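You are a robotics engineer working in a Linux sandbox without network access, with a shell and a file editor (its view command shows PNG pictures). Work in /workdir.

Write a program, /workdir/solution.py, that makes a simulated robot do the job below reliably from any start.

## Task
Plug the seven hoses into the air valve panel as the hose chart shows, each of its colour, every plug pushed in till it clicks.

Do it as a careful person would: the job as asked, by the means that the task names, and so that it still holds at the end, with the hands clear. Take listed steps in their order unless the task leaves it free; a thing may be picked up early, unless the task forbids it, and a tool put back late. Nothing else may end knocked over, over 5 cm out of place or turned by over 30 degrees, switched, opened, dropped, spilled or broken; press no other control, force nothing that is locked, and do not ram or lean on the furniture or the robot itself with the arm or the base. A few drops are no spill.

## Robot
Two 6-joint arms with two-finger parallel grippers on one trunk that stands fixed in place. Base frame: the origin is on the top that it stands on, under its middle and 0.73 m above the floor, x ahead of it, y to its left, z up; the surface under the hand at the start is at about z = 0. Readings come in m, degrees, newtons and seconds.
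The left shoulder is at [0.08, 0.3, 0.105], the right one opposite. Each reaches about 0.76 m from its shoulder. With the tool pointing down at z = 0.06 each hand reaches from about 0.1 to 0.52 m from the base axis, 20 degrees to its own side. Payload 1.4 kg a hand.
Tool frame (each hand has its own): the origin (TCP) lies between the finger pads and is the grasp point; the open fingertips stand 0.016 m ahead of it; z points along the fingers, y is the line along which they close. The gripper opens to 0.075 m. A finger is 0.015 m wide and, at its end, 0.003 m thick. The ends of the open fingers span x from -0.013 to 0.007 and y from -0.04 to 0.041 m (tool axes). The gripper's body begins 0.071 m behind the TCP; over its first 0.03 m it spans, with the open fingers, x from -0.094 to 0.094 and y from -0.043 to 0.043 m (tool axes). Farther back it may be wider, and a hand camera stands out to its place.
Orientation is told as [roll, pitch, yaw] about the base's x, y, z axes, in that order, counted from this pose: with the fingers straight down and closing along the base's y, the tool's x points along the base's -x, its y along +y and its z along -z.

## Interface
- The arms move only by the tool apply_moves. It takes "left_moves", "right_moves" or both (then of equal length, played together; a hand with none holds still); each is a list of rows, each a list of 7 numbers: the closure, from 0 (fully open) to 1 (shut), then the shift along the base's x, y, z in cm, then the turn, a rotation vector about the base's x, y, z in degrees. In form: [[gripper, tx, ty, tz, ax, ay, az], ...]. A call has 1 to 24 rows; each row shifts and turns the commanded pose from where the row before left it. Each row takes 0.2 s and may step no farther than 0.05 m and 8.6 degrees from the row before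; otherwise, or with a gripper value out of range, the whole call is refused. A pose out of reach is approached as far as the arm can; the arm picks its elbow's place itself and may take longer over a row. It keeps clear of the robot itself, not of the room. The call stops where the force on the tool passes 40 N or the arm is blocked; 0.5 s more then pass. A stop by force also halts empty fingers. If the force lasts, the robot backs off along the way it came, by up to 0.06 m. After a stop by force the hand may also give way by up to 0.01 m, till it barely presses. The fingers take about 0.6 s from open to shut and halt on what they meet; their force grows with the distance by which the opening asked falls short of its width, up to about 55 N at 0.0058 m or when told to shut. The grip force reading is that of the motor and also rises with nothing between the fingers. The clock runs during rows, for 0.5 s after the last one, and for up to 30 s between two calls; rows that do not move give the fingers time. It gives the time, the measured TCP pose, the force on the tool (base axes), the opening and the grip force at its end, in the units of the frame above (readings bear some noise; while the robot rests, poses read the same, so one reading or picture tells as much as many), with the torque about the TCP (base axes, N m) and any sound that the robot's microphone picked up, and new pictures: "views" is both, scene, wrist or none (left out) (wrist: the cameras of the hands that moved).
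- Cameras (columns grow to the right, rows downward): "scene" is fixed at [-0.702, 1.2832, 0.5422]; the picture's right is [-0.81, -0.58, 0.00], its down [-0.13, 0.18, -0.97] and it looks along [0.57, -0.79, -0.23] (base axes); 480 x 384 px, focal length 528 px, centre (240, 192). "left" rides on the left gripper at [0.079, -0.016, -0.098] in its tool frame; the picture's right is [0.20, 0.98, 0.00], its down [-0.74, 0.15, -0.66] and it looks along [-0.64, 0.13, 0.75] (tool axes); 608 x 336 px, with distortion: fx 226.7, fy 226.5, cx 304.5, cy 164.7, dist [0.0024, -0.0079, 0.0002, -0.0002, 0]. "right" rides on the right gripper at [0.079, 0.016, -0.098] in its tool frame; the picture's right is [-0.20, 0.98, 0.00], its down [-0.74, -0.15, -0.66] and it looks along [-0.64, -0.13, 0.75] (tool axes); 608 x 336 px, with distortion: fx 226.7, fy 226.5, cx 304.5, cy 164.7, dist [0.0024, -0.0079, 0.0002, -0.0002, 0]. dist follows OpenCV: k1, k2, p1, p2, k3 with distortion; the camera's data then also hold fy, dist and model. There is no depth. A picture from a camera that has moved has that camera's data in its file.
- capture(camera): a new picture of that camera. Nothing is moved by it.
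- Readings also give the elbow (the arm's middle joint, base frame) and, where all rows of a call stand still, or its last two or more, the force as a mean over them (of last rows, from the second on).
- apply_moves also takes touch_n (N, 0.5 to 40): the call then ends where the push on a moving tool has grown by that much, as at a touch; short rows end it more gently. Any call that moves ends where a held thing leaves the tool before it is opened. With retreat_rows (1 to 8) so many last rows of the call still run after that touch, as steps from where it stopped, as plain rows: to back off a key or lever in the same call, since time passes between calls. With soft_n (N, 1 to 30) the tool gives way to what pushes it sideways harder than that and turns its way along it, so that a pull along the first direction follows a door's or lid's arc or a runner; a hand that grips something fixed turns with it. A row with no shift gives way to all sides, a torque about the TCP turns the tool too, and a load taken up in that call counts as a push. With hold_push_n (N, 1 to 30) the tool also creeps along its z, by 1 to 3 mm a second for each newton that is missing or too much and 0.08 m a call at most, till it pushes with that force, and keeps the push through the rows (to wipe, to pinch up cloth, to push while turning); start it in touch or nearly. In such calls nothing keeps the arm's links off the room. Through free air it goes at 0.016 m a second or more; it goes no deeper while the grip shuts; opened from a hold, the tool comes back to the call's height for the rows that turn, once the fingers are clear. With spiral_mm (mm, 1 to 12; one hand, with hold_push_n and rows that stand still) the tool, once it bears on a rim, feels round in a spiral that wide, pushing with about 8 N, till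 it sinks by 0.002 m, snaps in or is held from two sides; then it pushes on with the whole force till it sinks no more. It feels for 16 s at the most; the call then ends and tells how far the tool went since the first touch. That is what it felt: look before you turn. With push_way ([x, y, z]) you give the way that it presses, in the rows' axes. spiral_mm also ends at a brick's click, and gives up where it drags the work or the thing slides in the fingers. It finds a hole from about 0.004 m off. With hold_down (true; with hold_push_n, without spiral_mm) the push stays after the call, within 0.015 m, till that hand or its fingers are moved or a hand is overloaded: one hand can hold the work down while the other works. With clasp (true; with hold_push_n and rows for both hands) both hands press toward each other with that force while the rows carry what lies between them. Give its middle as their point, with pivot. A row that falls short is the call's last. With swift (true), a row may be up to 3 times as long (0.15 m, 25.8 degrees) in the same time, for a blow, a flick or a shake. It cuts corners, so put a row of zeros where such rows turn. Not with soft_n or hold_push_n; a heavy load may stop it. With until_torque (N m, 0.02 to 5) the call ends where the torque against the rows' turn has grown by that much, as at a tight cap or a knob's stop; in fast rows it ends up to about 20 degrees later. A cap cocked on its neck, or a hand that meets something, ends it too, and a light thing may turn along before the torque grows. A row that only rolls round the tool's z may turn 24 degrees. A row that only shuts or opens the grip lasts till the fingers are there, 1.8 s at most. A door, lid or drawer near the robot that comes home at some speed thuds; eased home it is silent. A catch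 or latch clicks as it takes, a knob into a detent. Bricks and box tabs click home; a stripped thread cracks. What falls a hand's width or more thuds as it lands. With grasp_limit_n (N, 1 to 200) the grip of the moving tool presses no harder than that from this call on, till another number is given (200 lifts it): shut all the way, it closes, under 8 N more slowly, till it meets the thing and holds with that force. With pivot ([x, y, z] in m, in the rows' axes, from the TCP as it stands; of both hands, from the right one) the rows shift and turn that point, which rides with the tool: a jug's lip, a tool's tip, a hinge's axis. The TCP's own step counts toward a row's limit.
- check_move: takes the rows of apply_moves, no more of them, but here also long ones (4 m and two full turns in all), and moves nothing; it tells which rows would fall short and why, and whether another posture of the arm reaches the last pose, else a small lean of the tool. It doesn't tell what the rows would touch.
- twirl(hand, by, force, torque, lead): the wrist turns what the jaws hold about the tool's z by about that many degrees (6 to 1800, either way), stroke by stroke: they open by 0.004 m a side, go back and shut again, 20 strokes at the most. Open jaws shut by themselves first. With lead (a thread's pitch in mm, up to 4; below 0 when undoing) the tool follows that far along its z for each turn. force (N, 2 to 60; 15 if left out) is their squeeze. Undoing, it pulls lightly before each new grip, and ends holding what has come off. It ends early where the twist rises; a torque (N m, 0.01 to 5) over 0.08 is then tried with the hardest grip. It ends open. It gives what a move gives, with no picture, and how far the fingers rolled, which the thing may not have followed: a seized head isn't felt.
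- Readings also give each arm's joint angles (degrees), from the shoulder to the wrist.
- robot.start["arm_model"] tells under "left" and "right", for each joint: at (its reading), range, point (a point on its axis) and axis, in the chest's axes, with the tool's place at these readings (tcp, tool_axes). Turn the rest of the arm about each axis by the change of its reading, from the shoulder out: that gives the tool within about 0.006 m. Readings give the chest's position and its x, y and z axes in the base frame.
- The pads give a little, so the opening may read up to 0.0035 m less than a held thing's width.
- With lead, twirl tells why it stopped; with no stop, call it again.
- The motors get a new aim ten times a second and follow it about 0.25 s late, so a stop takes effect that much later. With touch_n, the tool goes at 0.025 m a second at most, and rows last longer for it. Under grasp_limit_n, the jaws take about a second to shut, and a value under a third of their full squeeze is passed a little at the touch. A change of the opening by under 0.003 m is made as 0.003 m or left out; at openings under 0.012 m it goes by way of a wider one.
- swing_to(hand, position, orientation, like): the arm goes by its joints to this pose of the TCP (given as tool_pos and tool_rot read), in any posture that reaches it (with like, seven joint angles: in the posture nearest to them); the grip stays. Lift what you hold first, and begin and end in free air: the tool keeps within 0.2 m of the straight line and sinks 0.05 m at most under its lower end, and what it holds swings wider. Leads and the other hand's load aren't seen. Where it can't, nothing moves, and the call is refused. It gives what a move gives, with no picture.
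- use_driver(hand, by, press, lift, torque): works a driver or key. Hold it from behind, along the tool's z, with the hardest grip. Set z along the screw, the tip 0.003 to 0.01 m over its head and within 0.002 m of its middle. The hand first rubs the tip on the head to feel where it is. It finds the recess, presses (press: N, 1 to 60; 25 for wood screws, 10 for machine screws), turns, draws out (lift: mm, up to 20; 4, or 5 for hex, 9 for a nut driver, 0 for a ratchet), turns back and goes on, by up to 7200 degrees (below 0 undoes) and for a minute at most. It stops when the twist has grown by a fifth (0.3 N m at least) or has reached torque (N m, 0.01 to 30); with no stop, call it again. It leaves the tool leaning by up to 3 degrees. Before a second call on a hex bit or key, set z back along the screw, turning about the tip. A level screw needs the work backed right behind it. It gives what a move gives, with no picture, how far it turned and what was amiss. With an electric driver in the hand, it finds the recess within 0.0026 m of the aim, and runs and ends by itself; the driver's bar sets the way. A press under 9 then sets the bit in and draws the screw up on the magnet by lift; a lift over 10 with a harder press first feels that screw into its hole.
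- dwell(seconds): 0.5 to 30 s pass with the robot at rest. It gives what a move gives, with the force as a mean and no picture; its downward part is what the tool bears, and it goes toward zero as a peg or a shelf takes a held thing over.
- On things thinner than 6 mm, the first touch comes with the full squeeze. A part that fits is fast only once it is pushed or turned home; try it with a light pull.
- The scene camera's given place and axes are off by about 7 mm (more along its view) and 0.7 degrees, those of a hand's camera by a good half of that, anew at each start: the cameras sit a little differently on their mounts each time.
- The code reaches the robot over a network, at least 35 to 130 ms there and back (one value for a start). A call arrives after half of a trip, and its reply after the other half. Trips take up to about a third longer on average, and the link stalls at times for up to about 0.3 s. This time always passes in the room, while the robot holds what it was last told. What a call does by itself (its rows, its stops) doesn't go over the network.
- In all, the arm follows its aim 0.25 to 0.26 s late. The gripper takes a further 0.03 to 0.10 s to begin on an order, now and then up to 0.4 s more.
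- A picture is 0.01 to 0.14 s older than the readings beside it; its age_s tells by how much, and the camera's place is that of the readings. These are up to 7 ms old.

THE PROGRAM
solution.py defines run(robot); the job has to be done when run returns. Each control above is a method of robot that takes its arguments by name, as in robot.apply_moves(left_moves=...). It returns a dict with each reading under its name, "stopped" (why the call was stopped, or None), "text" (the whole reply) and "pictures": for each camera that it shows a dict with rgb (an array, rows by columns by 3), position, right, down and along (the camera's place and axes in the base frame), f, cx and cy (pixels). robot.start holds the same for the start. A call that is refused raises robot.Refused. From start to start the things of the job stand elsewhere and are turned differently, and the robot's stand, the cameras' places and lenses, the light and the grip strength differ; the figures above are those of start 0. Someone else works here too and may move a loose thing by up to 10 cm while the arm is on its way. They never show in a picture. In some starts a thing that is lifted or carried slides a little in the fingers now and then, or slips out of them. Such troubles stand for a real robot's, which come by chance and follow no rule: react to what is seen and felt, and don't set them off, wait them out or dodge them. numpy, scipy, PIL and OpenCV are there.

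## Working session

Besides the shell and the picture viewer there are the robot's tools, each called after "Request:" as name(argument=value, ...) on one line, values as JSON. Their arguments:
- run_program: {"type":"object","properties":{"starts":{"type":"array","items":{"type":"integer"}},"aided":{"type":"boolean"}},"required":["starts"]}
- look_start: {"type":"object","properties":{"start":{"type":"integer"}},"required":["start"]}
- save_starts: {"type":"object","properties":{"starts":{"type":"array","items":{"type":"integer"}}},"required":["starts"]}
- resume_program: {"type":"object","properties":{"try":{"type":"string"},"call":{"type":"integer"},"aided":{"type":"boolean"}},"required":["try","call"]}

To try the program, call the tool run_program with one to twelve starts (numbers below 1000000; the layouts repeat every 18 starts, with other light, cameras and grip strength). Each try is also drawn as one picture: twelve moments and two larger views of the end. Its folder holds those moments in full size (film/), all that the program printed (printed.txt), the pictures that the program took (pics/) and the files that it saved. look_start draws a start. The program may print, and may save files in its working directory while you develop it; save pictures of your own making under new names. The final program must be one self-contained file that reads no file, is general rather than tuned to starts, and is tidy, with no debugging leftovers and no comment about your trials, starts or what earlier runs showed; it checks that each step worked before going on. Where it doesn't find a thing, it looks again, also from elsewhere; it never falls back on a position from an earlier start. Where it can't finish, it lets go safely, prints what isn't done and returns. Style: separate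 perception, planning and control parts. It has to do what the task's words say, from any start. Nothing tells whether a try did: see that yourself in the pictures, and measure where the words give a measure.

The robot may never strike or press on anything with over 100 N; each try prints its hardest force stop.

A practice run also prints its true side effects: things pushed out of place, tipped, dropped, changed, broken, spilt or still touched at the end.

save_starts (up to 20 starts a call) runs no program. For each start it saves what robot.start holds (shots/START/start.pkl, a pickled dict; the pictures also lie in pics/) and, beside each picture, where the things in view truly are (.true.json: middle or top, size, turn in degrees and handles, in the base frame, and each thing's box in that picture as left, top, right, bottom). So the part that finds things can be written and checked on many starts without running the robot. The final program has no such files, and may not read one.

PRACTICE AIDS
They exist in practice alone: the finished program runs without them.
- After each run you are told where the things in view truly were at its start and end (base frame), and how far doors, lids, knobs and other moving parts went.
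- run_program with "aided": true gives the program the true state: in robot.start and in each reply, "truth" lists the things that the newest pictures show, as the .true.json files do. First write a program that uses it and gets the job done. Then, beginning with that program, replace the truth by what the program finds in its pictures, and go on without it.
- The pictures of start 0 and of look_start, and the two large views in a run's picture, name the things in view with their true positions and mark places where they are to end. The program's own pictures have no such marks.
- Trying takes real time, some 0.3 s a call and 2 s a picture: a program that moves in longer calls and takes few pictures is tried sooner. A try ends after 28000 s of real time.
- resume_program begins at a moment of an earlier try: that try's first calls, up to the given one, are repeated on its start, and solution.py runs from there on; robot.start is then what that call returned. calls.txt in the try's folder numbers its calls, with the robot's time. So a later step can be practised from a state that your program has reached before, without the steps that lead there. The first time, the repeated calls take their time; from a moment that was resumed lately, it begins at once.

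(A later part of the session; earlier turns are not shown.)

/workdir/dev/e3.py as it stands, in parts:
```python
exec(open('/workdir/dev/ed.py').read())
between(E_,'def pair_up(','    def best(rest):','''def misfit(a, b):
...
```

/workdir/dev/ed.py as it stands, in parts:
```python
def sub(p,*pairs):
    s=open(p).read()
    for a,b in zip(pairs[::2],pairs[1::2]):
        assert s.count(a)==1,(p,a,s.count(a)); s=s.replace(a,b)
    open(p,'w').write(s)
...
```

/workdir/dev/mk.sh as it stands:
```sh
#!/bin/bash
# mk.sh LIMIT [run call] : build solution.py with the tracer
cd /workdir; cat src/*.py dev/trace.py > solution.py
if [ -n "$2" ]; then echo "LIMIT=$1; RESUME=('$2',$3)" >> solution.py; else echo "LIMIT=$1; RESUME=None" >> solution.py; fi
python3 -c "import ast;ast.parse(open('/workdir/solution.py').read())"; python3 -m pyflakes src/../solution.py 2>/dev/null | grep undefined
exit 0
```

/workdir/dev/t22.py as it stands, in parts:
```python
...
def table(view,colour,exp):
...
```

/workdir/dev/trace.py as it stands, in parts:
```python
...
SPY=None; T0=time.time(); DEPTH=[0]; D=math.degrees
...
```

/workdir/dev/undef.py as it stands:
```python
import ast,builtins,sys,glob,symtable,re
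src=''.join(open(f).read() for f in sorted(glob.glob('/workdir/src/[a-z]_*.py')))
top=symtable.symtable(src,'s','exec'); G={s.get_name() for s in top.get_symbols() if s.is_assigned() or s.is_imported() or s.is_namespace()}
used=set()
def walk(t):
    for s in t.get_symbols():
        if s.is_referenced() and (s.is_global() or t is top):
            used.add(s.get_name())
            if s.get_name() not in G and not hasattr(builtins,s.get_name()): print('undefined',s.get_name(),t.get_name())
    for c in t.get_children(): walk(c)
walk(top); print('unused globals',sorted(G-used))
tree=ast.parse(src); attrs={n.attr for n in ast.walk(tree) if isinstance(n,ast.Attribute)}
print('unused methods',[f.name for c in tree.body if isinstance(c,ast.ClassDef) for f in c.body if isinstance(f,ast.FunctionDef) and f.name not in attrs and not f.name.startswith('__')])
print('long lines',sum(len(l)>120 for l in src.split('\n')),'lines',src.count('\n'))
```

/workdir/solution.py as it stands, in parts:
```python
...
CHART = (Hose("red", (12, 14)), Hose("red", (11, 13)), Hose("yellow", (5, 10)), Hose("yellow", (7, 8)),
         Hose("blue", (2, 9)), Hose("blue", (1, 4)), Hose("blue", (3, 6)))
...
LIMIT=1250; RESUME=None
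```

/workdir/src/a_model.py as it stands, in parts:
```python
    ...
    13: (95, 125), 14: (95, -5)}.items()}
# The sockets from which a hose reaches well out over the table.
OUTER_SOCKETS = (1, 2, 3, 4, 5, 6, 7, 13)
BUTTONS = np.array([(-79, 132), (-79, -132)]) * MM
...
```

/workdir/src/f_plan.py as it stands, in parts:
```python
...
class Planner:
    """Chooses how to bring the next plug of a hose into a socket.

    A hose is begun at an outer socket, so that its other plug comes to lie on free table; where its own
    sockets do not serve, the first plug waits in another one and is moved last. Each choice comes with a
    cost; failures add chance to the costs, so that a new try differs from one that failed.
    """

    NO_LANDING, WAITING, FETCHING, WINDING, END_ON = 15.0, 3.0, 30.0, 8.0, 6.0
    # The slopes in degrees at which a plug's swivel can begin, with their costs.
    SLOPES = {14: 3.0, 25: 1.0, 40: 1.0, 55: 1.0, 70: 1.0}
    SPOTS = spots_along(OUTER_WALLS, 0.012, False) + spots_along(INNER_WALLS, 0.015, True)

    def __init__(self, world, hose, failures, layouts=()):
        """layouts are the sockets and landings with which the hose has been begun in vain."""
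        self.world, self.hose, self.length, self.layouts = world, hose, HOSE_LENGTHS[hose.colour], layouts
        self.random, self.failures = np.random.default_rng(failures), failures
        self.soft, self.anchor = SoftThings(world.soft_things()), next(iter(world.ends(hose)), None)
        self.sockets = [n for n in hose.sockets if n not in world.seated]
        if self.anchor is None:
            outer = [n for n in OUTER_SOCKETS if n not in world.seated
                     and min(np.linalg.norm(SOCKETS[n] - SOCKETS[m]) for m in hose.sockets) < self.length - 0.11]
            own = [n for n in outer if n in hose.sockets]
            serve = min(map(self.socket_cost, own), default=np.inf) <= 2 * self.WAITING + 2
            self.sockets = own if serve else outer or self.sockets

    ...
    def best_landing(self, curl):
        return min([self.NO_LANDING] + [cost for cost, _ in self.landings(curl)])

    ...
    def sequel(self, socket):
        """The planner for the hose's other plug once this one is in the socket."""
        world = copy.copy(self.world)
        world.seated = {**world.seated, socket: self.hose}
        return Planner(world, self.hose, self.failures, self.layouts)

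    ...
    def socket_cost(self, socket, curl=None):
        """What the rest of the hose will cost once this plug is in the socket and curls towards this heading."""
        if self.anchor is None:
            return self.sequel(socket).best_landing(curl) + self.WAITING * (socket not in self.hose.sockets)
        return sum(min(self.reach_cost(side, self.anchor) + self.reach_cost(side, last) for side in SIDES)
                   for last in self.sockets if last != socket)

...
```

```bash
cd /workdir && cat src/h_hand.py
```

```text
class Hand:
    """What one arm can do: travel, look, and take, stand up, insert and put back a plug."""

    # The grip in which a plug can be turned, and how far the fingers give way in that turn.
    LIGHT_GRIP, FLEX = 5, 0.0025
    # By how much the angle of a held plug may be off: if it is known, if it is reckoned, and after a miss.
    KNOWN, RECKONED, DOUBTED = 0.2, 0.4, 0.6
    # Where the plug's tip is set down on a socket's collar, across and along the fingers.
    COLLAR_SPOTS = np.array([(5, 0), (-5, 0), (0, 5), (5, 0)]) * MM
    # Steps of a push: how far the plug's tip is aimed under the socket's mouth, the force, and a lean.
    PUSH = ([(0.005, 1, 0, 0)] * 2
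            + [(0.007, 4, 0, 0), (0.009, 8, 0, 0), (0.011, 12, 0, 0), (0.012, 16, 0, 0), (0.014, 20, 0, 0)])
    FIRM_PUSH = [(0.015, 24, 0, 0), (0.015, 27, 0, 0)]
    WOBBLE = [(0.014, 24, 0.045 * math.cos(a), 0.045 * math.sin(a)) for a in np.arange(12) * math.pi / 5] + FIRM_PUSH
    PULLS = ((4, 8, 12, 15), (18, 21), (24, 27))

    def __init__(self, arm, world):
        self.arm, self.world, self.side, self.calibration = arm, world, arm.side, world.calibration
        self.held = self.grasp = self.leash = self.viewpoints = None
        self.last_angle, self.leeway, self.among_loops = math.inf, self.DOUBTED, False

    def joints(self, tool):
        q = self.calibration.joints(self.side, tool)
        if q is None or self.arm.kinematics.margin(q) < -1:
            raise NoWay("a pose is out of reach")
        return q

    def run(self, path):
        """Follows a joint path through free air; where the arm is held up, it goes some of the way back."""
        way = [self.arm.q] + path
        if self.arm.follow(path) or not self.arm.arrives():
            reached = np.abs(np.array(way) - self.arm.q).max(1).argmin()
            self.arm.follow(way[reached::-1][:6], touching=True)
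            if self.held is None:
                self.withdraw()
            raise HeldUp(f"the {self.side} arm was held up")

    def straight_to(self, tool, step):
        return [self.joints(pose) for pose in line(self.arm.tool, tool, step)]

    def glide(self, tool, step=0.015):
        self.run(self.straight_to(tool, step))

    def settle(self, tool, tolerance):
        for _ in range(4):
            if np.linalg.norm((self.arm.tool.p - tool.p) * (1, 1, 0.5)) > tolerance:
                self.glide(tool)

    def feel_down(self, tool):
        """Goes towards a pose until something is touched; returns whether it was."""
        return bool(self.arm.follow(self.straight_to(tool, 0.004), rest=0, touch_n=3))

    def back_off(self, shift):
        """Eases any push, then moves by as much of the shift as is in reach."""
        tool = self.arm.tool
        poses = itertools.takewhile(lambda pose: self.calibration.margin(self.side, pose) > 0,
                                    line(tool, tool.shifted(shift), 0.012))
        self.arm.follow([self.arm.q] + [self.joints(pose) for pose in poses], touching=True)

    def withdraw(self):
        """Draws the fingers back out of the hoses' loops; the next travel then begins by rising over them."""
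        self.back_off(0.07 * unit(UP - self.arm.tool.R[:, 2]))
        self.among_loops = True

    def travel(self, tool, things, opening=None, lift=0.0):
        """Goes to a pose through free air, keeping off these soft things as far as can be."""
        if opening is not None:
            self.arm.closure = 1 - opening / FULL_OPENING
        width = 0.013 if self.held is not None else round(FULL_OPENING * (1 - self.arm.closure), 3)
        path = plan_route(self.world, SoftThings(things), self.side, self.arm.q, self.joints(tool), width,
                          self.held, self.leash, max(lift, LOOP_HEIGHT * self.among_loops))
        self.among_loops = False
        if path is None:
            raise NoWay(f"no free way for the {self.side} hand")
        self.run(path)

    def look(self):
        """A view from this hand, after the panel in it has been used to tell where the hand is."""
        view = self.arm.picture()
        self.calibration.see_panel(self.side, self.arm.q, view, tuple(self.world.seated))
        return view.at(self.calibration.camera(self.side, self.arm.q))

    def find_again(self, grasp, drop=0.0):
        """Updates the grasp from a new view; drop is how much higher the hand was reckoned than it is."""
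        view = self.look()
        plug = refind_plug(view.at(view.pose.shifted(-drop * UP)), grasp.plug)
        if plug is not None:
            grasp.plug.pose = plug.pose
        return plug is not None

    def take(self, grasp, things):
        """Takes a loose plug and lifts it."""
        way, planned = approach_way(grasp.plug, grasp.tool), grasp.plug.pose
        self.travel(grasp.tool.shifted(0.045 * way), things, grasp.opening)
        if not self.find_again(grasp):
            raise Trouble(f"the {grasp.plug.colour} plug is no longer where it was")
        play = min(grasp.opening, PICK_OPENING) / 2 - BODY_FLAT - 0.002
        for correction in range(4):
            if self.calibration.margin(self.side, grasp.tool) < 0 or grasp.plug.axis @ planned.R[:, 2] < 0.7:
                raise Trouble(f"the {grasp.plug.colour} plug has moved")
            gap = self.reach_for(grasp, way)
            drop = gap if -0.003 < gap < 0.0055 and grasp.plug.pose.p[2] < 0.03 else 0.0
            if not self.find_again(grasp, drop):
                break
            room = self.world.headroom(self.side, grasp.tool, grasp.opening)
            error = (grasp.tool.p - self.arm.tool.p) * (1, 1, 0.6 * (grasp.plug.is_steep and room > 0.002))
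            error -= grasp.closing * (1 - 0.0025 / play) * (error @ grasp.closing)
            if np.linalg.norm(error) < 0.0025 + 0.001 * correction:
                break
        else:
            raise Trouble(f"the {grasp.plug.colour} plug keeps moving away")
        squeeze = -self.world.headroom(self.side, grasp.tool, grasp.opening)
        if gap - drop > 0.002 or (squeeze > 0.002 and abs(grasp.closing[2]) > 0.1):
            self.arm.grip(SNUG_OPENING)
            self.feel_down(self.arm.tool.shifted(-(max(0.0, self.arm.tool.p[2] - grasp.tool.p[2]) + 0.004) * UP))
        if self.arm.tool.p[2] - drop > grasp.tool.p[2] + max(0.007, squeeze + 0.002):
            raise Trouble("the fingers did not get down to the plug")
        self.close_on(grasp, self.RECKONED, drop)
        self.back_off(0.04 * UP)

    def close_on(self, grasp, leeway, drop=0.0):
        self.arm.grip(0.0)
        if not 0.0105 < self.arm.width < 0.0155:
            raise Trouble("the fingers did not close on the plug's body")
        seen = self.arm.tool.shifted(-drop * UP).inverse() @ grasp.plug.pose
        self.held = Pose(seen.p * (1, 0, 1), spin_frame(seen.R[:, 2] * (1, 0, 1), np.array([0.0, 1.0, 0.0])))
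        self.grasp, self.last_angle, self.leeway = grasp, math.inf, leeway

    def unplug(self, grasp, socket, things):
        """Takes the plug that sits in a socket and draws it out."""
        self.travel(grasp.tool.shifted(0.04 * approach_way(grasp.plug, grasp.tool)), things, grasp.opening)
        for tolerance in (0.004, 0.0015):
            self.look()
            grasp.plug.pose = self.world.seat(socket)
            self.glide(grasp.tool, 0.008)
            self.settle(grasp.tool, tolerance)
        self.close_on(grasp, self.KNOWN)
        if not self.draw_out():
            raise Trouble(f"the plug did not come out of socket {socket}")
        self.lift_tip(0.03)

    def draw_out(self):
        """Pulls the held plug straight up with growing force; returns whether it came out of its socket."""
        pops, q = self.arm.pops, self.joints(self.arm.tool.shifted(0.003 * UP))
        for forces in self.PULLS:
            self.arm.follow([q] * len(forces), [self.arm.load_for(q, self.tip, UP * force) for force in forces],
                            touching=True)
            if self.tip[2] > COLLAR_TOP:
                self.arm.pops = pops
                return True
        self.arm.follow([q], touching=True)
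        return False

    def lift_tip(self, height):
        self.back_off(max(0.003, COLLAR_TOP + height - self.tip[2]) * UP)

    def reach_for(self, grasp, way):
        """Brings the open fingers round the plug; returns how far over the ground they seemed to be at a touch."""
        room = self.world.headroom(self.side, grasp.tool, grasp.opening)
        if room > 0.002:
            self.glide(grasp.tool, 0.008)
            self.settle(grasp.tool, 0.002)
            return 0.0
        above = grasp.tool.shifted(-room * UP + 0.008 * way)
        if np.linalg.norm(self.arm.tool.p - above.p) < 0.02:
            self.back_off(0.006 * UP)
        self.glide(above, 0.008)
        if not self.feel_down(grasp.tool.shifted(-(room + 0.012) * UP)):
            return 0.0
        return self.world.headroom(self.side, self.arm.tool, grasp.opening)

    @property
    def tip(self):
        return (self.arm.tool @ self.held).apply(UP * STEM_END)

    def measure_held(self, view, miss):
        """Measures how the plug lies between the fingers; keeps what was known where it is hidden."""
        if self.arm.width < 0.0095:
            raise Trouble("the plug has slipped out")
        view = view.at(self.calibration.mount(self.side))
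        held, clear = fit_held_plug(view, self.grasp.plug.colour, self.held, miss, self.leeway)
        if held is None or (clear and not -0.021 < hold_place(held) < 0.003):
            raise Trouble("the plug does not sit well in the fingers")
        confirmed, self.last_angle = abs(hold_angle(held) - self.last_angle) < 0.06, hold_angle(held)
        self.held = held if clear or confirmed or not is_upright(held) else slid_to(view, self.held, miss)
        self.leeway = self.KNOWN if clear else self.leeway

    def see_held(self, view):
        """The same for a plug whose axis is taken to pass the middle of the pads, as far as they can hold it so."""
        self.measure_held(view, off_pads)
        if 1.1 < hold_angle(self.held) < 2.0 and hold_place(self.held) < LAST_HOLD:
            self.held = slid_to(view.at(self.calibration.mount(self.side)), self.held,
                                lambda held: hold_place(held) - LAST_HOLD)

    def see_held_again(self, view):
        """The same for a plug whose distance from the camera is already known."""
        eye, before = self.calibration.mount(self.side).p, self.held

        def distance(held):
            return np.linalg.norm(held.apply(UP * BODY_HALF) - eye)

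        self.measure_held(view, lambda held: distance(held) - distance(before))

    def see_pressed(self):
        """A view, and the tool's pose by that view, while a push bends the arm."""
        view, calibration = self.arm.picture(), self.calibration.strained(self.side)
        calibration.see_panel(self.side, self.arm.q, view, tuple(self.world.seated))
        return view, calibration.tool(self.side, self.arm.q)

    def lean_on(self, swivel):
        """Pushes the lightly held plug against the wall, harder until the pads stand over its tip.

        Returns how far short of that they have stopped; with nothing in the way they go far past it.
        """
        inward, force, path, loads = swivel.inward(self.world), 1.7, [], []
        for share, gap, part in ([(0, 0.003, 0), (0, 0, 0.5), (0, 0, 1), (0, 0, 1)]
                                 + [(share, 0, 1) for share in np.linspace(0, 1, 17)[1:]]):
            tool, held, tip = swivel.pose(self.world, self.held, share, gap)
            path.append(self.joints(tool))
            loads.append(self.arm.load_for(path[-1], tip, inward * part * min(4.5, force / -(tool @ held).R[2, 2])))
        stopped = self.arm.follow(path, loads)
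        while not stopped:
            short = (tool.apply(PAD) - self.arm.tool.apply(PAD)) @ inward + self.FLEX
            if short < 0.0013 or force > 6:
                return short
            force += np.clip(250 * short, 0.4, 1.0)
            stopped = self.arm.follow(path[-1:], [self.arm.load_for(path[-1], tip, inward * force)], 1, touching=True)
        raise Trouble("the plug could not be turned")

    def stand_up(self, swivel, things):
        """Turns the plug between the pads, with its tip held back, until it points straight down."""
        self.travel(swivel.pose(self.world, self.held, 0.0, 0.008)[0].shifted(0.025 * UP), things)
        before = hold_angle(self.held)
        self.see_held(self.look())
        if abs(hold_angle(self.held) - before) > 0.3:
            return
        start = swivel.pose(self.world, self.held, 0.0, 0.006)[0]
        self.glide(start, 0.008)
        self.settle(start, 0.003)
        self.arm.grip(0.0, self.LIGHT_GRIP)
        try:
            short = self.lean_on(swivel)
        finally:
            self.arm.grip(0.0)
        self.back_off(0.035 * UP - 0.008 * swivel.inward(self.world))
        self.held = swivelled(self.held, swivel.angle + swivel.sense * np.clip(short / 0.02, -0.4, 1.0))
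        view, self.leeway = self.look(), self.RECKONED
        if short < -0.01 or points_back(view.at(self.calibration.mount(self.side)), self.grasp.plug.colour, self.held):
            raise Trouble("the plug did not turn between the fingers")
        self.see_held(view)

    def hover(self, target, height, tolerance):
        """Brings the plug's tip to a height from which a dip sets it on a point."""
        for count in range(5):
            way, lean = self.arm.dip_way(self.tip), np.cross(UP, (self.arm.tool @ self.held).R[:, 2])
            error = target + way / way[2] * height - self.tip
            aside = np.linalg.norm(error - way / way[2] * error[2])
            if aside < tolerance * (1 + 0.2 * count) and -0.005 < error[2] < 0.7 * height:
                return
            self.arm.nudge(self.tip, np.r_[error, unit(lean) * max(0.0, np.linalg.norm(lean) - 0.035)])

    def dip(self, depth, force, touching=False):
        """Sets the plug's tip down; returns how far it then seems to be under the socket's mouth."""
        self.arm.dip(self.tip, depth + (0 if touching else self.tip[2] - COLLAR_TOP), force, touching)
        return COLLAR_TOP - self.tip[2]

    def rise(self, height):
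        self.arm.rise(self.tip, COLLAR_TOP + height - self.tip[2])

    def gauge(self, spot):
        """Rests the plug's tip on a collar, which tells how far it is from the camera; False if that is in doubt."""
        self.hover(spot, 0.006, 0.001)
        before, depth, tip = 0.0, self.dip(0.005, 3), self.held.apply(UP * STEM_END)
        while max(0.003, before + 0.002) < depth < 0.012:
            before, depth = depth, self.dip(0.004, 0, True)
        if depth < -0.009:
            return False
        view, tool = self.see_pressed()
        self.measure_held(view, lambda held: (tool @ held).apply(UP * STEM_END)[2] - COLLAR_TOP)
        return np.linalg.norm(self.held.apply(UP * STEM_END) - tip) < 0.006

    def brush(self, mouth, way):
        """Sets the tip on the collar beside a hose that lies there, and sweeps that off in this direction."""
        self.gauge(mouth - 0.0035 * way + 0.0055 * np.cross(UP, way))
        self.arm.follow(self.straight_to(self.arm.tool.shifted(0.021 * way - 0.002 * UP), 0.005), touching=True)
        self.lift_tip(0.01)

    def peck(self, socket):
        """Sets the tip down where the mouth most likely is, again and again; returns whether the stem sank in."""
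        self.rise(0.004)
        self.hover(self.world.mouth(socket), 0.003, 0.0015)
        self.look()
        search = MouthSearch(self.world.mouth(socket))
        for _ in range(7):
            self.hover(search.best(), 0.003, 0.0005)
            depth, landed = self.dip(0.003, 2.5), self.tip
            if not -0.0005 < depth < 0.0008 and (depth > 0.0033 or self.dip(0.001, 6, True) > 0.003):
                return True
            search.missed(landed)
            self.rise(0.0035)
        return False

    def find_mouth(self, socket, spot, view):
        """Feels for the socket, from a spot on its collar, and returns whether the stem has sunk in."""
        mouth = self.world.mouth(socket)
        way = hose_on_collar(view, mouth, self.arm.tool @ self.held)
        if way is not None:
            self.brush(mouth, way)
        return self.gauge(mouth + (spot if way is None else -0.005 * way)) and self.peck(socket)

    def press(self, entry, steps, touching=True):
        """Holds the plug upright about its tip, which has entered at this place, and pushes it down."""
        path, loads = [], []
        for depth, force, *lean in steps:
            axis = unit(np.r_[lean, -1])
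            path.append(self.joints(tool_for(entry.p - depth * UP - STEM_END * axis, axis, entry.R[:, 0], self.held)))
            loads.append(self.arm.load_for(path[-1], entry.p, -UP * force))
        self.arm.follow(path, loads, rest=1, touching=touching)

    def push_home(self):
        """Pushes a plug whose stem has entered till it clicks, then eases off; returns whether it is home.

        One that clicks late and stands too high has a hose under it, and is drawn out again.
        """
        entry, clicks = Pose(np.r_[self.tip[:2], COLLAR_TOP], (self.arm.tool @ self.held).R), self.arm.clicks
        self.press(entry, self.PUSH, False)
        at_once = self.arm.clicks > clicks
        if not at_once and self.tip[2] < COLLAR_TOP - 0.0125:
            self.press(entry, self.FIRM_PUSH)
            if self.arm.clicks == clicks:
                self.press(entry, [(0.008, 3, 0, 0)])
                self.see_held_again(self.look())
                self.press(entry, self.PUSH[3:] + self.WOBBLE)
        self.press(entry, [(0.013, 0, 0, 0)])
        return self.arm.clicks > clicks and (at_once or self.tip[2] < COLLAR_TOP - 0.0117 or not self.draw_out())

    def insert(self, insertion, things):
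        """Pushes the plug into the socket till it clicks; returns False if it has to be planned anew."""
        if insertion.outset is not None:
            with contextlib.suppress(NoWay):
                self.travel(insertion.outset, things, lift=HANGING_HEIGHT)
        self.travel(insertion.lookout(self.world, self.held), things)
        planned, view = hold_angle(self.held), self.look()
        self.see_held(view)
        for spot in self.COLLAR_SPOTS @ [insertion.closing, np.cross(insertion.closing, UP)]:
            margin = min(self.calibration.margin(self.side, insertion.tool(self.world, self.held, height))
                         for height in (0.006, -0.014))
            if abs(hold_angle(self.held) - planned) > 0.2 or margin < 1:
                return False
            if self.find_mouth(insertion.socket, spot, view) and self.push_home():
                self.release()
                return True
            self.lift_tip(0.016)
            self.glide(insertion.lookout(self.world, self.held))
            view, self.leeway = self.look(), self.DOUBTED
            self.see_held_again(view)
        raise Trouble(f"the plug did not go into socket {insertion.socket}")

    def release(self):
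        self.arm.grip(0.025)
        self.held = self.grasp = self.leash = None
        self.withdraw()

    def put_down(self, tool, things):
        """Sets a plug that is still held down from this pose, or else from where the hand is, and lets go."""
        if self.arm.width > 0.003:
            with contextlib.suppress(Trouble):
                if self.world.gaps(self.tip[None])[0] < 0.003:
                    self.lift_tip(0.02)
                if tool is not None:
                    self.travel(tool, things)
            with contextlib.suppress(Trouble):
                room = self.world.headroom(self.side, self.arm.tool, PICK_OPENING)
                self.feel_down(self.arm.tool.shifted(-min(room - 0.004, self.tip[2]) * UP))
        self.release()
```

```bash
cd /workdir && cat src/e_world.py; cat dev/trace.py
```

```text
# ======================================================================================
# Planning: what stands where
# ======================================================================================

@functools.cache
def hand_model(side, opening):
    """The hand as boxes in the tool frame, points on them, and the room that each point needs."""
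    x0, thickness, z0, z1 = FINGER_STEPS.T
    finger = np.c_[x0, 0 * x0 + 0.0075, 0 * x0 + opening / 2, thickness + opening / 2, z0, z1]

    def mirrored(boxes):
        return boxes[:, [0, 1, 3, 2, 4, 5]] * [1, 1, -1, -1, 1, 1]

    boxes = np.vstack([finger, mirrored(finger), HAND_BOXES if side == "left" else mirrored(HAND_BOXES)])
    points = np.vstack([grid(*[np.linspace(low, high, 2 + int((high - low) / 0.016)) for low, high in box.reshape(3, 2)])
                        for box in boxes])
    points = points[(box_distance(points, boxes).min(1) > -1e-6) & (points[:, 2] > -0.135)]
    return boxes, points, 0.06 * (FINGERTIP - points[:, 2])


@functools.cache
def solids(filled):
    """All that a hand can knock against on the panel, as boxes in the panel's frame."""
    collars = [(x - 0.008, x + 0.008, y - 0.008, y + 0.008, 0, COLLAR_TOP) for x, y in SOCKETS.values()]
    return np.vstack([panel_boxes(filled), collars, np.r_[PLATE, 0, PLATE_TOP]])


def misfit(a, b):
    """How unlike the two ends of an untouched hose these plugs lie."""
    gap = b.pose.p - a.pose.p
    return (abs(np.linalg.norm(gap) - PLUG_SPACING) / 0.03 + np.linalg.norm(a.axis - b.axis)
            + abs(gap @ (a.axis + b.axis)) / 0.1)


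def pair_up(plugs):
    """The pairs among plugs of one colour that lie like the two ends of one hose."""
    def best(rest):
        if len(rest) < 2:
            return 0.0, []
        options = [best(rest[1:])]
        for other in rest[1:]:
            if misfit(rest[0], other) < 2:
                cost, pairs = best([plug for plug in rest[1:] if plug is not other])
                options.append((cost + misfit(rest[0], other) - 2, pairs + [(rest[0], other)]))
        return min(options, key=lambda option: option[0])

    return best(list(plugs)[:10])[1]


class World:
    """The panel with its seated plugs and the ways that their hoses curl, the chart and the loose plugs."""

    def __init__(self, calibration):
        self.calibration = calibration
        self.dot, self.seated, self.curls, self.plugs = None, {}, {}, []

    def mouth(self, socket):
        return self.calibration.panel.apply(np.r_[SOCKETS[socket], COLLAR_TOP])

    def outlet(self, socket):
        """Where the hose leaves a plug that is seated in this socket."""
        return self.mouth(socket) + UP * (BODY_HALF - CONE_END)

    def seat(self, socket):
        return plug_pose(self.mouth(socket) + UP * BODY_HALF, -UP)

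    def note(self, plug):
        """Enters a loose plug in place of what was known there; returns whether it is new."""
        twins = [other for other in self.loose(plug.colour) if np.linalg.norm(other.pose.p - plug.pose.p) < 0.015]
        self.forget(*twins)
        self.plugs.append(plug)
        return not twins

    def forget(self, *plugs):
        self.plugs = [plug for plug in self.plugs if plug not in plugs]

    def loose(self, colour):
        return [plug for plug in self.plugs if plug.colour == colour]

    def pairs(self):
        return [pair for colour in COLOURS for pair in pair_up(self.loose(colour))]

    def partner(self, plug):
        return next((b if a is plug else a for a, b in self.pairs() if plug in (a, b)), None)

    def curl(self, plug):
        """The direction in which this plug's hose bends by itself, or None."""
        partner = self.partner(plug)
        return plug.curl if partner is None else unit(partner.pose.p - plug.pose.p)

    def unbegun(self, colour):
        """How many hoses of this colour are in no socket."""
        return sum(hose.colour == colour and not self.ends(hose) for hose in CHART)

    def rested(self, plug):
        """The plug set on the table or the plate, if it was seen to be in it or just over it."""
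        rings = BODY_RINGS + CONE_RINGS + STEM_RINGS
        points = self.calibration.panel.local(plug.pose.apply([UP * z for _, z in rings]))
        floor = PLATE_TOP * (box_distance(points, np.r_[PLATE, -1, 1][None])[:, 0] < -0.002)
        gap = (points[:, 2] - floor - np.array(rings)[:, 0] * math.sqrt(1 - min(1.0, plug.axis[2] ** 2))).min()
        return Plug(plug.colour, plug.pose.shifted(-gap * UP * (gap < 0.003)), plug.score)

    def ends(self, hose):
        return [socket for socket, other in self.seated.items() if other == hose]

    def slack(self, anchor, point, way):
        """How much hose is left over if it runs from its socket to a point that it leaves in this direction."""
        chord = self.outlet(anchor) - point
        bends = np.arccos(np.clip([-unit(chord)[2], unit(chord) @ way], -1, 1))
        return HOSE_LENGTHS[self.seated[anchor].colour] - np.linalg.norm(chord) - 0.016 * (bends - np.sin(bends)).sum()

    def held_slack(self, anchor, tool, held, outlet):
        """The same for a hose that leaves the fingers on this side of the tool's x."""
        rear = held.apply(UP * CONE_END)
        gate = np.array([max(rear[0], 0.012) if outlet > 0 else min(rear[0], -0.008 - 0.7 * (PAD - rear)[2]),
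                         0.0, rear[2] - 0.8 * (PAD - rear)[2]])
        return self.slack(anchor, tool.apply(gate), outlet * tool.R[:, 0]) - 1.3 * np.linalg.norm(gate - rear)

    def chart_gap(self, points):
        """Distance from the chart's stand; without its dot, from wherever it may be."""
        x, y, z = self.calibration.panel.local(points).T
        front, beside = PLATE[1] + 0.005, np.abs(y + 0.01) - 0.34
        if self.dot is not None:
            front = np.maximum(front, self.dot[0] - CHART_FOOT - 0.13 * np.abs(y - self.dot[1]))
            beside = np.maximum(y - self.dot[1] - CHART_LEFT, self.dot[1] - CHART_RIGHT - y)
        ahead = (front - x) * math.cos(CHART_LEAN) + z * math.sin(CHART_LEAN)
        return np.max([ahead, beside, z - CHART_TOP], axis=0)

    def gaps(self, points):
        """Each point's distance from the nearest hard thing."""
        posts = np.linalg.norm(points[:, None, :2] - POSTS[:, :2], axis=2) - POSTS[:, 2]
        gaps = np.min([points[:, 2], self.chart_gap(points), np.maximum(posts, points[:, 2:] - POSTS[:, 3]).min(1)], 0)
        local = self.calibration.panel.local(points)
        near = (local[:, 2] < 0.11) & (np.abs(local[:, :2]) < (0.18, 0.22)).all(1)
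        gaps[near] = np.minimum(gaps[near], box_distance(local[near], solids(tuple(self.seated))).min(1, initial=1.0))
        return gaps

    def clearance(self, side, tool, opening):
        _, points, room = hand_model(side, opening)
        return (self.gaps(tool.apply(points)) - room).min()

    def headroom(self, side, tool, opening):
        """How far the hand can sink before it meets the table or the panel."""
        points, boxes = self.calibration.panel.local(tool.apply(hand_model(side, opening)[1])), solids(tuple(self.seated))
        over = ((points[:, None, :2] > boxes[:, [0, 2]]) & (points[:, None, :2] < boxes[:, [1, 3]])).all(2)
        return (points[:, 2] - (over * boxes[:, 5]).max(1)).min()

    def soft_things(self, without=None):
        """Points on the hoses and loose plugs, each with what it costs to touch it."""
        things = [(np.zeros((0, 3)), 0.0)]
        for hose in CHART:
            if len(self.ends(hose)) == 2:
                a, b = map(self.outlet, self.ends(hose))
                things.append((hose_curve(a, UP, b, UP, HOSE_LENGTHS[hose.colour]), 0.1))
        for a, b in self.pairs():
            if without not in (a, b):
                things.append((hose_curve(a.rear, -a.axis, b.rear, -b.axis, HOSE_LENGTHS[a.colour]), 0.5))
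        things += [(plug.pose.apply(np.outer(np.linspace(CONE_END, STEM_END, 6), UP)), 1.0)
                   for plug in self.plugs if plug is not without]
        return things

    def hanging_hose(self, anchor, plug=None):
        """The same for a hose with one plug seated; without the other one, wherever it may hang."""
        if plug is not None:
            return [] if plug.hose is None else [(plug.hose, 1.2)]
        start, length = self.outlet(anchor), HOSE_LENGTHS[self.seated[anchor].colour]
        return [(hose_curve(start, UP, start + HANGING_SPAN * heading(angle) - 0.02 * UP, UP, length),
                 0.25 if length < SHORT_HOSE else 0.05) for angle in np.arange(6) * math.pi / 3]


class SoftThings:
    """Tells how badly a hand would brush against things that give way."""

    def __init__(self, things):
        self.points = np.vstack([points for points, _ in things])
        self.weights = np.concatenate([np.full(len(points), weight) for points, weight in things])

    def cost(self, side, tool, opening, margin=0.01):
        local = tool.local(self.points)
        near = (np.abs(local - [0, 0, -0.08]) < np.add((0.1, 0.065, 0.1), margin)).all(1)
        gaps = box_distance(local[near], hand_model(side, opening)[0]).min(1, initial=1.0)
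        return float(np.clip(1 - gaps / margin, 0, 1) @ self.weights[near])


class PlugSearch:
    """The search within a radius for a plug in any posture that is not among the known ones.

    With an anchor it has to be the free plug of the hose in that socket. places tells where to look next.
    """

    def __init__(self, world, colour, middle, radius, likely, anchor):
        self.world, self.colour, self.anchor, self.area = world, colour, anchor, (middle, radius)
        self.likely, self.views, self.plug, self.sure = likely * (1, 1, 0), [], None, False
        self.places = self.likely + grid((-0.05, 0, 0.05), (-0.05, 0, 0.05), [0.015])

    def is_new(self, points):
        new = np.ones(len(points), bool)
        for plug in self.world.loose(self.colour) if self.world.unbegun(self.colour) else []:
            new &= np.linalg.norm((points - plug.pose.p)[:, :2], axis=1) > 0.022
        for socket in self.world.seated:
            new &= np.linalg.norm(points - self.world.seat(socket).p, axis=1) > 0.018
        return new

    def allowed(self, points):
        middle, radius = self.area
        return ((self.world.gaps(points) > 0.003) & (np.linalg.norm((points - middle)[:, :2], axis=1) < radius)
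                & self.is_new(points))

    def lies_in_a_pair(self, plug):
        """Whether a view shows the plug beside another one, as the two of an untouched hose lie."""
        def distance(points):
            return np.linalg.norm((points - plug.pose.p)[..., :2], axis=-1)

        return any(distance(one.pose.p) < 0.025 and misfit(one, other) < 1 for view in self.views for one, other in
                   itertools.permutations(find_lying_plugs(view, self.colour, lambda points: distance(points) < 0.08), 2))

    def likelihood(self, plug):
        """How likely this is the wanted plug; zero or less if it is not to be taken for it."""
        if not self.is_new(plug.pose.p[None])[0]:
            return 0.0
        if self.anchor is None:
            return plug.score
        if self.world.unbegun(self.colour) and self.lies_in_a_pair(plug):
            return 0.0
        ties = np.mean([joined(view, self.colour, self.world.seat(self.anchor).p, plug.pose.p) for view in self.views])
        return plug.score + 0.3 * ties - 15 * max(0.0, -self.world.slack(self.anchor, plug.rear, -plug.axis))

    def best(self, views, least):
        found = [(self.likelihood(plug), plug) for plug in find_plugs(views, self.colour, self.allowed, *self.area)]
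        likelihood, plug = max(found, key=lambda option: option[0], default=(0.0, None))
        return self.world.rested(plug) if likelihood > least else None

    def add(self, view):
        self.views.append(view)
        if len(self.views) > 1:
            self.plug = self.best(self.views, 0.3) or (self.best(self.views[-2:], 0.75) if self.views[2:] else None)
        if self.plug is not None:
            self.places = self.plug.pose.apply(np.outer((-0.012, 0.0, 0.012), UP))
            if self.anchor is not None:
                self.plug.hose = trace_hose(self.views, self.colour, hose_curve(
                    self.world.outlet(self.anchor), UP, self.plug.rear, -self.plug.axis, HOSE_LENGTHS[self.colour]))
            shares = [plug_share(view, self.colour, self.plug.pose) or 0.0 for view in self.views]
            self.sure = sum(share > 0.5 for share in shares) >= 3 or self.plug.score > 0.88
            return
        middle, radius = self.area
        hints = plug_hints(self.views, self.colour, self.allowed, middle, radius)
        around = [middle * (1, 1, 0) + share * radius * heading(angle) + UP * z
                  for share, angle, z in grid((0.25, 0.5, 0.8), np.arange(12) * math.pi / 6, (0.01, 0.045))]
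        self.places = hints[np.argsort(np.linalg.norm(hints - self.likely, axis=1))[:12]] if len(hints) else np.array(around)


# ---------------- dev harness ----------------
import pickle, time, traceback, os, sys, types
np.set_printoptions(suppress=True, precision=1, linewidth=220)
SPY=None; T0=time.time(); DEPTH=[0]; D=math.degrees
def log(*a):
    with open('dev.txt','a') as f: print('[%d]'%(SPY.n if SPY else 0)+' '*DEPTH[0],*a,file=f)
class Spy:
    def __init__(s,robot,n0=0):
        s.r=robot; s.start=robot.start; s.Refused=robot.Refused; s.n=n0; s.truth=[]; s.t=0; s.pics=0; s.last=None
    def __getattr__(s,name):
        if name.startswith('__'): raise AttributeError(name)
        f=getattr(s.r,name)
        def g(**k):
            try: r=f(**k)
            except s.Refused as e: log('REFUSED',e); raise
            s.n+=1; s.t=r.get('time_s',s.t)
            if name=='capture': s.truth=r.get('truth',[]); s.pics+=1; cv2.imwrite('p%04d_%s.jpg'%(s.n,k['camera']),r["pictures"][k["camera"]]['rgb'][...,2::-1],[1,92])
            if r.get('stopped'): log('STOP',r['stopped'][:70])
            for l in r['text'].split('\n'):
                if not l.startswith(('left_','right_','time_s','chest','stopped','left joints','right joints')) and 'stops so far' not in l and name!='capture' and l.strip(): log('>',l[:200])
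            return r
        return g
    def __reduce__(s): return (dict,())
def hs(h): return 'none' if h is None else 'p%s phi %.0f along %.1f'%(h.p*1000,D(hold_angle(h)),hold_place(h)*1000)
def ps(p): return 'none' if p is None else '%s %s ax%s sc %.2f'%(p.colour,(p.pose.p*1000).round(),(p.axis*10),p.score)
def near_truth(colour,x):
    P=[t for t in SPY.truth if t['name']==colour+' hose plug']
    if not P: return None
    return min(P,key=lambda t:np.linalg.norm(np.array(t['centre'])-x))
def ts(colour,pose):
    x=pose.apply(UP*0.0031); t=near_truth(colour,x)
    return '' if t is None else '| truth d%s tilt %s (est %.0f)'%(((np.array(t['centre'])-x)*1000).round(),t['tilt'],D(math.acos(min(1,abs(pose.R[2,2])))))
def wrap(owner,name,before=None,after=None):
    f=owner[name] if isinstance(owner,dict) else getattr(owner,name)
    def g(*a,**k):
        if before: log(name,before(*a,**k))
        DEPTH[0]+=1; t=time.time()
        try: r=f(*a,**k)
        except Trouble as e:
            if not hasattr(e,'said'): e.said=1; log('TROUBLE',name,e)
            raise
        finally: DEPTH[0]-=1
        if after: log(name,'->',after(r,*a,**k),'(%.1fs)'%(time.time()-t) if time.time()-t>1.5 else '')
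        return r
    if isinstance(owner,dict): owner[name]=g
    else: setattr(owner,name,g)
def tl(T): return '%s h %.0f lean %.0f'%((T.p*1000).round(),D(math.atan2(-T.R[0,1],T.R[1,1])),D(math.acos(min(1,-T.R[2,2]))))
def tipof(h,i): return ((h.arm.tool@h.held).apply(UP*STEM_END)-h.world.mouth(i.socket))*1000
def save_ck(job,*a):
    JOB[0]=job; vp={s:h.viewpoints for s,h in job.hands.items()}
    for h in job.hands.values(): h.viewpoints=None; h.arm.reply=None
    pickle.dump(job,open('ck_%d.pkl'%SPY.n,'wb'))
    if not os.path.exists('lens.pkl'): pickle.dump({s:v.lens for s,v in vp.items()},open('lens.pkl','wb'))
    for s,h in job.hands.items(): h.viewpoints=vp[s]
    return '==== %s sim %.0f real %.0f pics %d'%(a,SPY.t,time.time()-T0,SPY.pics)
G=globals()
_fhp=fit_held_plug
def fit_held_plug(view,colour,expected,miss,leeway):
    h=JOB[0].hands[JOB[0].active]; v=copy.copy(view); v.grey=v.colours=None; v.horizon=v.horizon>0
    with open('held.pkl','ab') as f: pickle.dump((SPY.n,h.side,v,colour,expected,h.arm.tool,SPY.truth,h.arm.width),f)
    r=_fhp(view,colour,expected,miss,leeway)
    if not r[1] and abs(hold_angle(expected)-1.45)<0.5: log('UNCLEAR',hs(r[0]))
    return r
JOB=[None]; COST=[0]
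_gr=Planner.grasp
def _gr2(*a):
    r=_gr(*a); COST[0]=r[0]; return r
Planner.grasp=_gr2
wrap(Job,'plug_in',save_ck)
wrap(Job,'find_panel',None,lambda r,j:'%d views %s'%(len(r),j.calibration.state[:3]*1000))
wrap(Job,'survey',None,lambda r,j,*a,**k:'%s dot %s'%([len(j.world.loose(c)) for c in COLOURS],j.world.dot is not None))
wrap(Job,'scan',None,lambda r,j,*a:ps(r.plug)+(ts(r.colour,r.plug.pose) if r.plug else '')+' views %d sure %d'%(len(r.views),r.sure))
def _lo(h,sw):
    tool=sw.pose(h.world,h.held,1.0)[0]; f=h.arm.follow; out=[]
    def g(*a,**k):
        r=f(*a,**k); d=h.arm.tool.apply(PAD)-tool.apply(PAD); i=sw.inward(h.world); out.append(np.array([-d@i,d@np.cross(UP,i),d[2]])*1000); return r
    h.arm.follow=g
    try: return _lean(h,sw)
    finally: del h.arm.follow; log('lean short',*out,'grip %.1f w %.1f'%(h.arm.reply[h.side+'_grasp_force'],h.arm.width*1000))
_lean=Hand.lean_on; Hand.lean_on=_lo
wrap(G,'points_back',None,lambda r,*a:r)
_co=Hand.close_on
def _co2(h,*a):
    try: _co(h,*a)
    except Trouble: log('CLOSED w %.1f dz %.1f'%(h.arm.width*1000,(h.arm.tool.p-a[0].tool.p)[2]*1000)); raise
Hand.close_on=_co2
wrap(Job,'find_chart',None,lambda r,j:j.world.dot is not None)
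wrap(Hand,'brush',lambda h,m,w:w)
wrap(Hand,'gauge',None,lambda r,*a:r)
wrap(Hand,'draw_out',None,lambda r,*a:r)
wrap(G,'find_plugs',None,lambda r,v,*a:'%d views: '%len(v)+'; '.join(ps(p) for p in r))
wrap(Hand,'take',lambda h,g,t:'%s %s | %s | tool %s o %.0f ol %d cost %.1f gap %.0f side %.0f'%(g.side,ps(g.plug),hs(g.held),tl(g.tool),g.opening*1000,g.trail.outlet,COST[0],-1 if g.plug.hose is None else 1000*box_distance(g.tool.local(g.plug.hose[:-2]),hand_model(g.side,g.opening)[0]).min(),D(math.asin(abs(g.closing[2])))),lambda r,h,*a:'%s w %.1f'%(hs(h.held),h.arm.width*1000))
wrap(Hand,'unplug',lambda h,g,n,t:'%s from %d | %s | tool %s'%(g.side,n,hs(g.held),tl(g.tool)),lambda r,h,*a:'%s w %.1f'%(hs(h.held),h.arm.width*1000))
wrap(Job,'inspect',lambda j:'',lambda r,j:sorted(j.world.seated))
wrap(G,'plug_share',None,lambda r,v,c,p:'%s %s %s'%(c,(p.p*1000).round(),r))
_hrun=Hand.run
def _hr(h,path,*o):
    try: _hrun(h,path,*o)
    except Trouble:
        log('HELD UP q',h.arm.q,'goal',path[-1],'from',path[0],len(path),repr(h.arm.reply['text'][:900])); raise
Hand.run=_hr
wrap(Hand,'find_again',None,lambda r,h,g,drop=0:'%s %s drop %.1f err %s %s'%(r,ps(g.plug),drop*1000,(g.tool.p-h.arm.tool.p)*1000,ts(g.plug.colour,g.plug.pose)))
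wrap(Hand,'measure_held',None,lambda r,h,*a:'%s w %.1f %s'%(hs(h.held),h.arm.width*1000,ts(h.grasp.plug.colour,h.arm.tool@h.held)))
wrap(Hand,'stand_up',lambda h,s,t:'%s %s sense %d slope %.0f end %.0f'%('wall' if s.spot.place[2]<0.0135 else 'inner',(s.spot.place[:2]*1000).round(),s.sense,D(s.slope),D(s.angle)))
wrap(Hand,'insert',lambda h,i,t:'%d %s land %s curl %s'%(i.socket,tl(i.tool(h.world,h.held)),None if i.landing is None else (i.landing*1000).round(),i.curl),lambda r,*a:r)
def tl2(h): return np.degrees((h.arm.tool@h.held).R[:2,2])
INS=[None]
_ins=Hand.insert
def _i2(h,i,t): INS[0]=i; return _ins(h,i,t)
Hand.insert=_i2
wrap(Hand,'press',None,lambda r,h,e,s,*a:'%s tip %s tilt %s F %s w %.1f'%(s[-1][:2],tipof(h,INS[0]),tl2(h),h.arm.force,h.arm.width*1000))
NN=[0]
_nd=Arm.nudge
def _n2(a,p,t):
    NN[0]+=1; q,l,T=a.q,a.lead,a.tool; _nd(a,p,t)
    with open('nudge.pkl','ab') as f: pickle.dump((SPY.n,a.side,q,l,a.goal,a.lead,a.q,t,a.tool.apply(T.local(p))-p),f)
Arm.nudge=_n2
def _dp(h,*d):
    a=tipof(h,INS[0]); r=_dip(h,*d); log('dip after %d nudges from %s to %s tilt %s F %s'%(NN[0],a,tipof(h,INS[0]),tl2(h),h.arm.force)); NN[0]=0; return r
_dip=Hand.dip; Hand.dip=_dp
def _sp(r,h):
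    d=h.arm.tool.twist_to(r[1]); x=h.held.apply(UP*STEM_END)
    with open('flex.pkl','ab') as f: pickle.dump((h.side,h.arm.q,h.arm.tool,r[1],x,h.arm.force,h.arm.goal,h.arm.load,h.arm.lead),f)
    return 'flex %s rot %s F %s'%((r[1].apply(x)-h.tip)*1000,np.degrees(d[3:]),h.arm.force)
wrap(Hand,'see_pressed',None,_sp)
_look=Hand.look
def look(h):
    x=np.array([0,0,0.045]); a=h.arm.tool.apply(x); v=_look(h); d=(h.arm.tool.apply(x)-a)*1000
    if h.held is not None: log('look moved',d)
    return v
Hand.look=look
wrap(Hand,'put_down',lambda h,T,t:'none' if T is None else tl(T))
wrap(Hand,'travel',None,lambda r,h,T,*a,**k:'%s %s F %s'%(h.side,tl(T),h.arm.force))
for n in ('run','glide','joints'): wrap(Hand,n)
_run=run
def run(robot):
    global SPY
    m=types.ModuleType('<run_path>'); m.__dict__.update(globals()); sys.modules['<run_path>']=m
    SPY=Spy(robot,RESUME[1] if RESUME else 0)
    try:
        if not RESUME: _run(SPY)
        else:
            job=pickle.load(open('/workdir/runs/%s/ck_%d.pkl'%RESUME,'rb')); job.robot=SPY
            lens=pickle.load(open('/workdir/runs/%s/lens.pkl'%RESUME[0],'rb'))
            for s,h in job.hands.items(): h.arm.__dict__.setdefault('pops',0); h.arm.robot=SPY; h.viewpoints=Viewpoints(job.world,s,lens[s])
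            job.prepare=lambda:None
            del job.prepare; Job.prepare=lambda j:None
            job.run(); job.finish()
    except Stop: log('stopped by harness')
    except Exception: log(traceback.format_exc()); print(traceback.format_exc()[-400:])
    log('END sim %.0f real %.0f pics %d'%(SPY.t,time.time()-T0,SPY.pics))
class Stop(BaseException): pass
COUNT=[0]
_plug_in=Job.plug_in
def _limited(*a):
    COUNT[0]+=1
    if SPY.t>LIMIT: save_ck(a[0]); raise Stop
    return _plug_in(*a)
Job.plug_in=_limited
```

```bash
cd /workdir && cat dev/ed.py && python3 - <<'EOF'
exec(open('dev/ed.py').read())
sub(A,'''# The sockets from which a hose reaches well out over the table.
OUTER_SOCKETS = (1, 2, 3, 4, 5, 6, 7, 13)''','''# The sockets from which a hose reaches well out over the table, with what it costs if a plug only waits there.
OUTER_SOCKETS = {1: 5.5, 2: 5.5, 3: 5.5, 4: 3.5, 5: 3.0, 6: 3.5, 7: 3.0, 13: 3.0}''')
sub(F,'''    NO_LANDING, WAITING, FETCHING, WINDING, END_ON = 15.0, 3.0, 30.0, 8.0, 6.0''','''    NO_LANDING, BAD_LANDING, FETCHING, WINDING, END_ON = 15.0, 8.0, 30.0, 8.0, 6.0''')
sub(F,'''<= 2 * self.WAITING + 2''','''<= self.BAD_LANDING''')
sub(F,'''            return self.sequel(socket).best_landing(curl) + self.WAITING * (socket not in self.hose.sockets)''','''            return self.sequel(socket).best_landing(curl) + (0 if socket in self.hose.sockets else OUTER_SOCKETS[socket])''')
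EOF
grep -n WAITING src/*.py dev/trace.py; python3 dev/undef.py; cat dev/t43.py; time python3 dev/t43.py ry 038:72 038:73 038:78 038:67 2>&1 | tail -30
```

```text
def sub(p,*pairs):
    s=open(p).read()
    for a,b in zip(pairs[::2],pairs[1::2]):
        assert s.count(a)==1,(p,a,s.count(a)); s=s.replace(a,b)
    open(p,'w').write(s)
def between(p,a,b,new):
    s=open(p).read(); i=s.index(a); j=s.index(b,i) if b else len(s); open(p,'w').write(s[:i]+new+s[j:])
A,B,C,Dd,E_,F,G,H,I=['/workdir/src/'+n+'.py' for n in 'a_model b_geometry c_track d_plug e_world f_plan g_arm h_hand i_job'.split()]
unused globals ['run']
unused methods []
long lines 9 lines 2807
# plan the first plugs on real first checkpoints: t43.py COLOURS RUN...
__name__='<run_path>'; import sys; ARGS=sys.argv[1:]; sys.argv=['x','v']; exec(open('/workdir/dev/t10.py').read())
for d in ARGS[1:]:
    cks=sorted(glob.glob('/workdir/runs/%s/ck_*.pkl'%d.replace(':','_start')),key=lambda f:int(f.split('ck_')[1][:-4]))
    w=pickle.load(open(cks[0],'rb')).world; w.dot=pickle.load(open(cks[-1],'rb')).world.dot
    print('==',d,int(d.split(':')[1])%18,w.calibration.panel.p[:2],flush=True)
    for hose in CHART[:4]:
        if hose.colour[0] in ARGS[0] and w.loose(hose.colour): step(w,hose,w.loose(hose.colour),None,'1')
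        for n in w.ends(hose): del w.seated[n]
        for n in hose.sockets: w.seated[n]=hose
        sys.stdout.flush()
== 038:72 0 [ 0.37 -0.08]
    1 r 10.8 l phi 170 lean 10  | W[ 18 162  12] 25>80 | ins 5 6.8 curl 120 land 150  17s
    1 r 7.1 l phi 160 lean 20  | W[ 18 162  12] 25>70 | ins 13 2.9 curl 90 land 90  3s
    1 y 5.2 l phi 170 lean 10  | W[ -5 162  12] 25>80 | ins 5 3.1 curl 150 land 150  5s
    1 y 9.2 r phi 0 lean 2  | W[  18 -162   12] 25>80 | ins 7 4.8 curl 0 land 285  6s
== 038:73 1 [0.37 0.02]
    1 r 8.9 l phi 10 lean 10  | W[107 144  12] 25>80 | ins 5 6.1 curl None land 105  17s
    1 r 6.7 l phi 160 lean 21  | W[107 144  12] 25>80 | ins 13 2.8 curl 60 land 75  4s
    1 y 4.4 l phi 170 lean 10  | W[ -5 162  12] 25>80 | ins 5 1.6 curl 120 land 105  6s
    1 y 6.8 r phi 170 lean 11  | W[  18 -162   12] 25>80 | ins 7 3.7 curl 315 land 300  4s
== 038:78 6 [0.37 0.02]
    1 r 7.6 l phi 0 lean 4  | W[107 144  12] 25>80 | ins 13 4.6 curl 105 land 90  18s
    1 r 4.9 l phi 170 lean 14  | W[107 144  12] 25>80 | ins 13 2.0 curl 75 land 90  3s
    1 y 3.9 l phi 10 lean 10  | W[ 18 162  12] 25>80 | ins 5 1.6 curl 120 land 90  6s
    1 y 10.2 r phi 170 lean 11  | W[  18 -162   12] 25>80 | ins 7 4.4 curl 300 land 285  5s
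Traceback (most recent call last):
  File "/workdir/dev/t43.py", line 5, in <module>
    w=pickle.load(open(cks[0],'rb')).world; w.dot=pickle.load(open(cks[-1],'rb')).world.dot
                       ~~~^^^
IndexError: list index out of range
real	1m33.452s
user	1m32.873s
sys	0m0.120s
```

```bash
cd /workdir && python3 - <<'EOF'
exec(open('dev/ed.py').read())
sub('/workdir/dev/trace.py','if SPY.t>LIMIT: save_ck','if SPY.t>min(LIMIT,1000+300*sum(map(a[0].is_done,CHART))): save_ck')
EOF
dev/mk.sh 2300 && tail -2 solution.py && cp -r src dev/src_039; df -h /workdir | tail -1
```

```text
Job.plug_in=_limited
LIMIT=2300; RESUME=None
/dev/vda        252G  9.4G   72G  12% /
```

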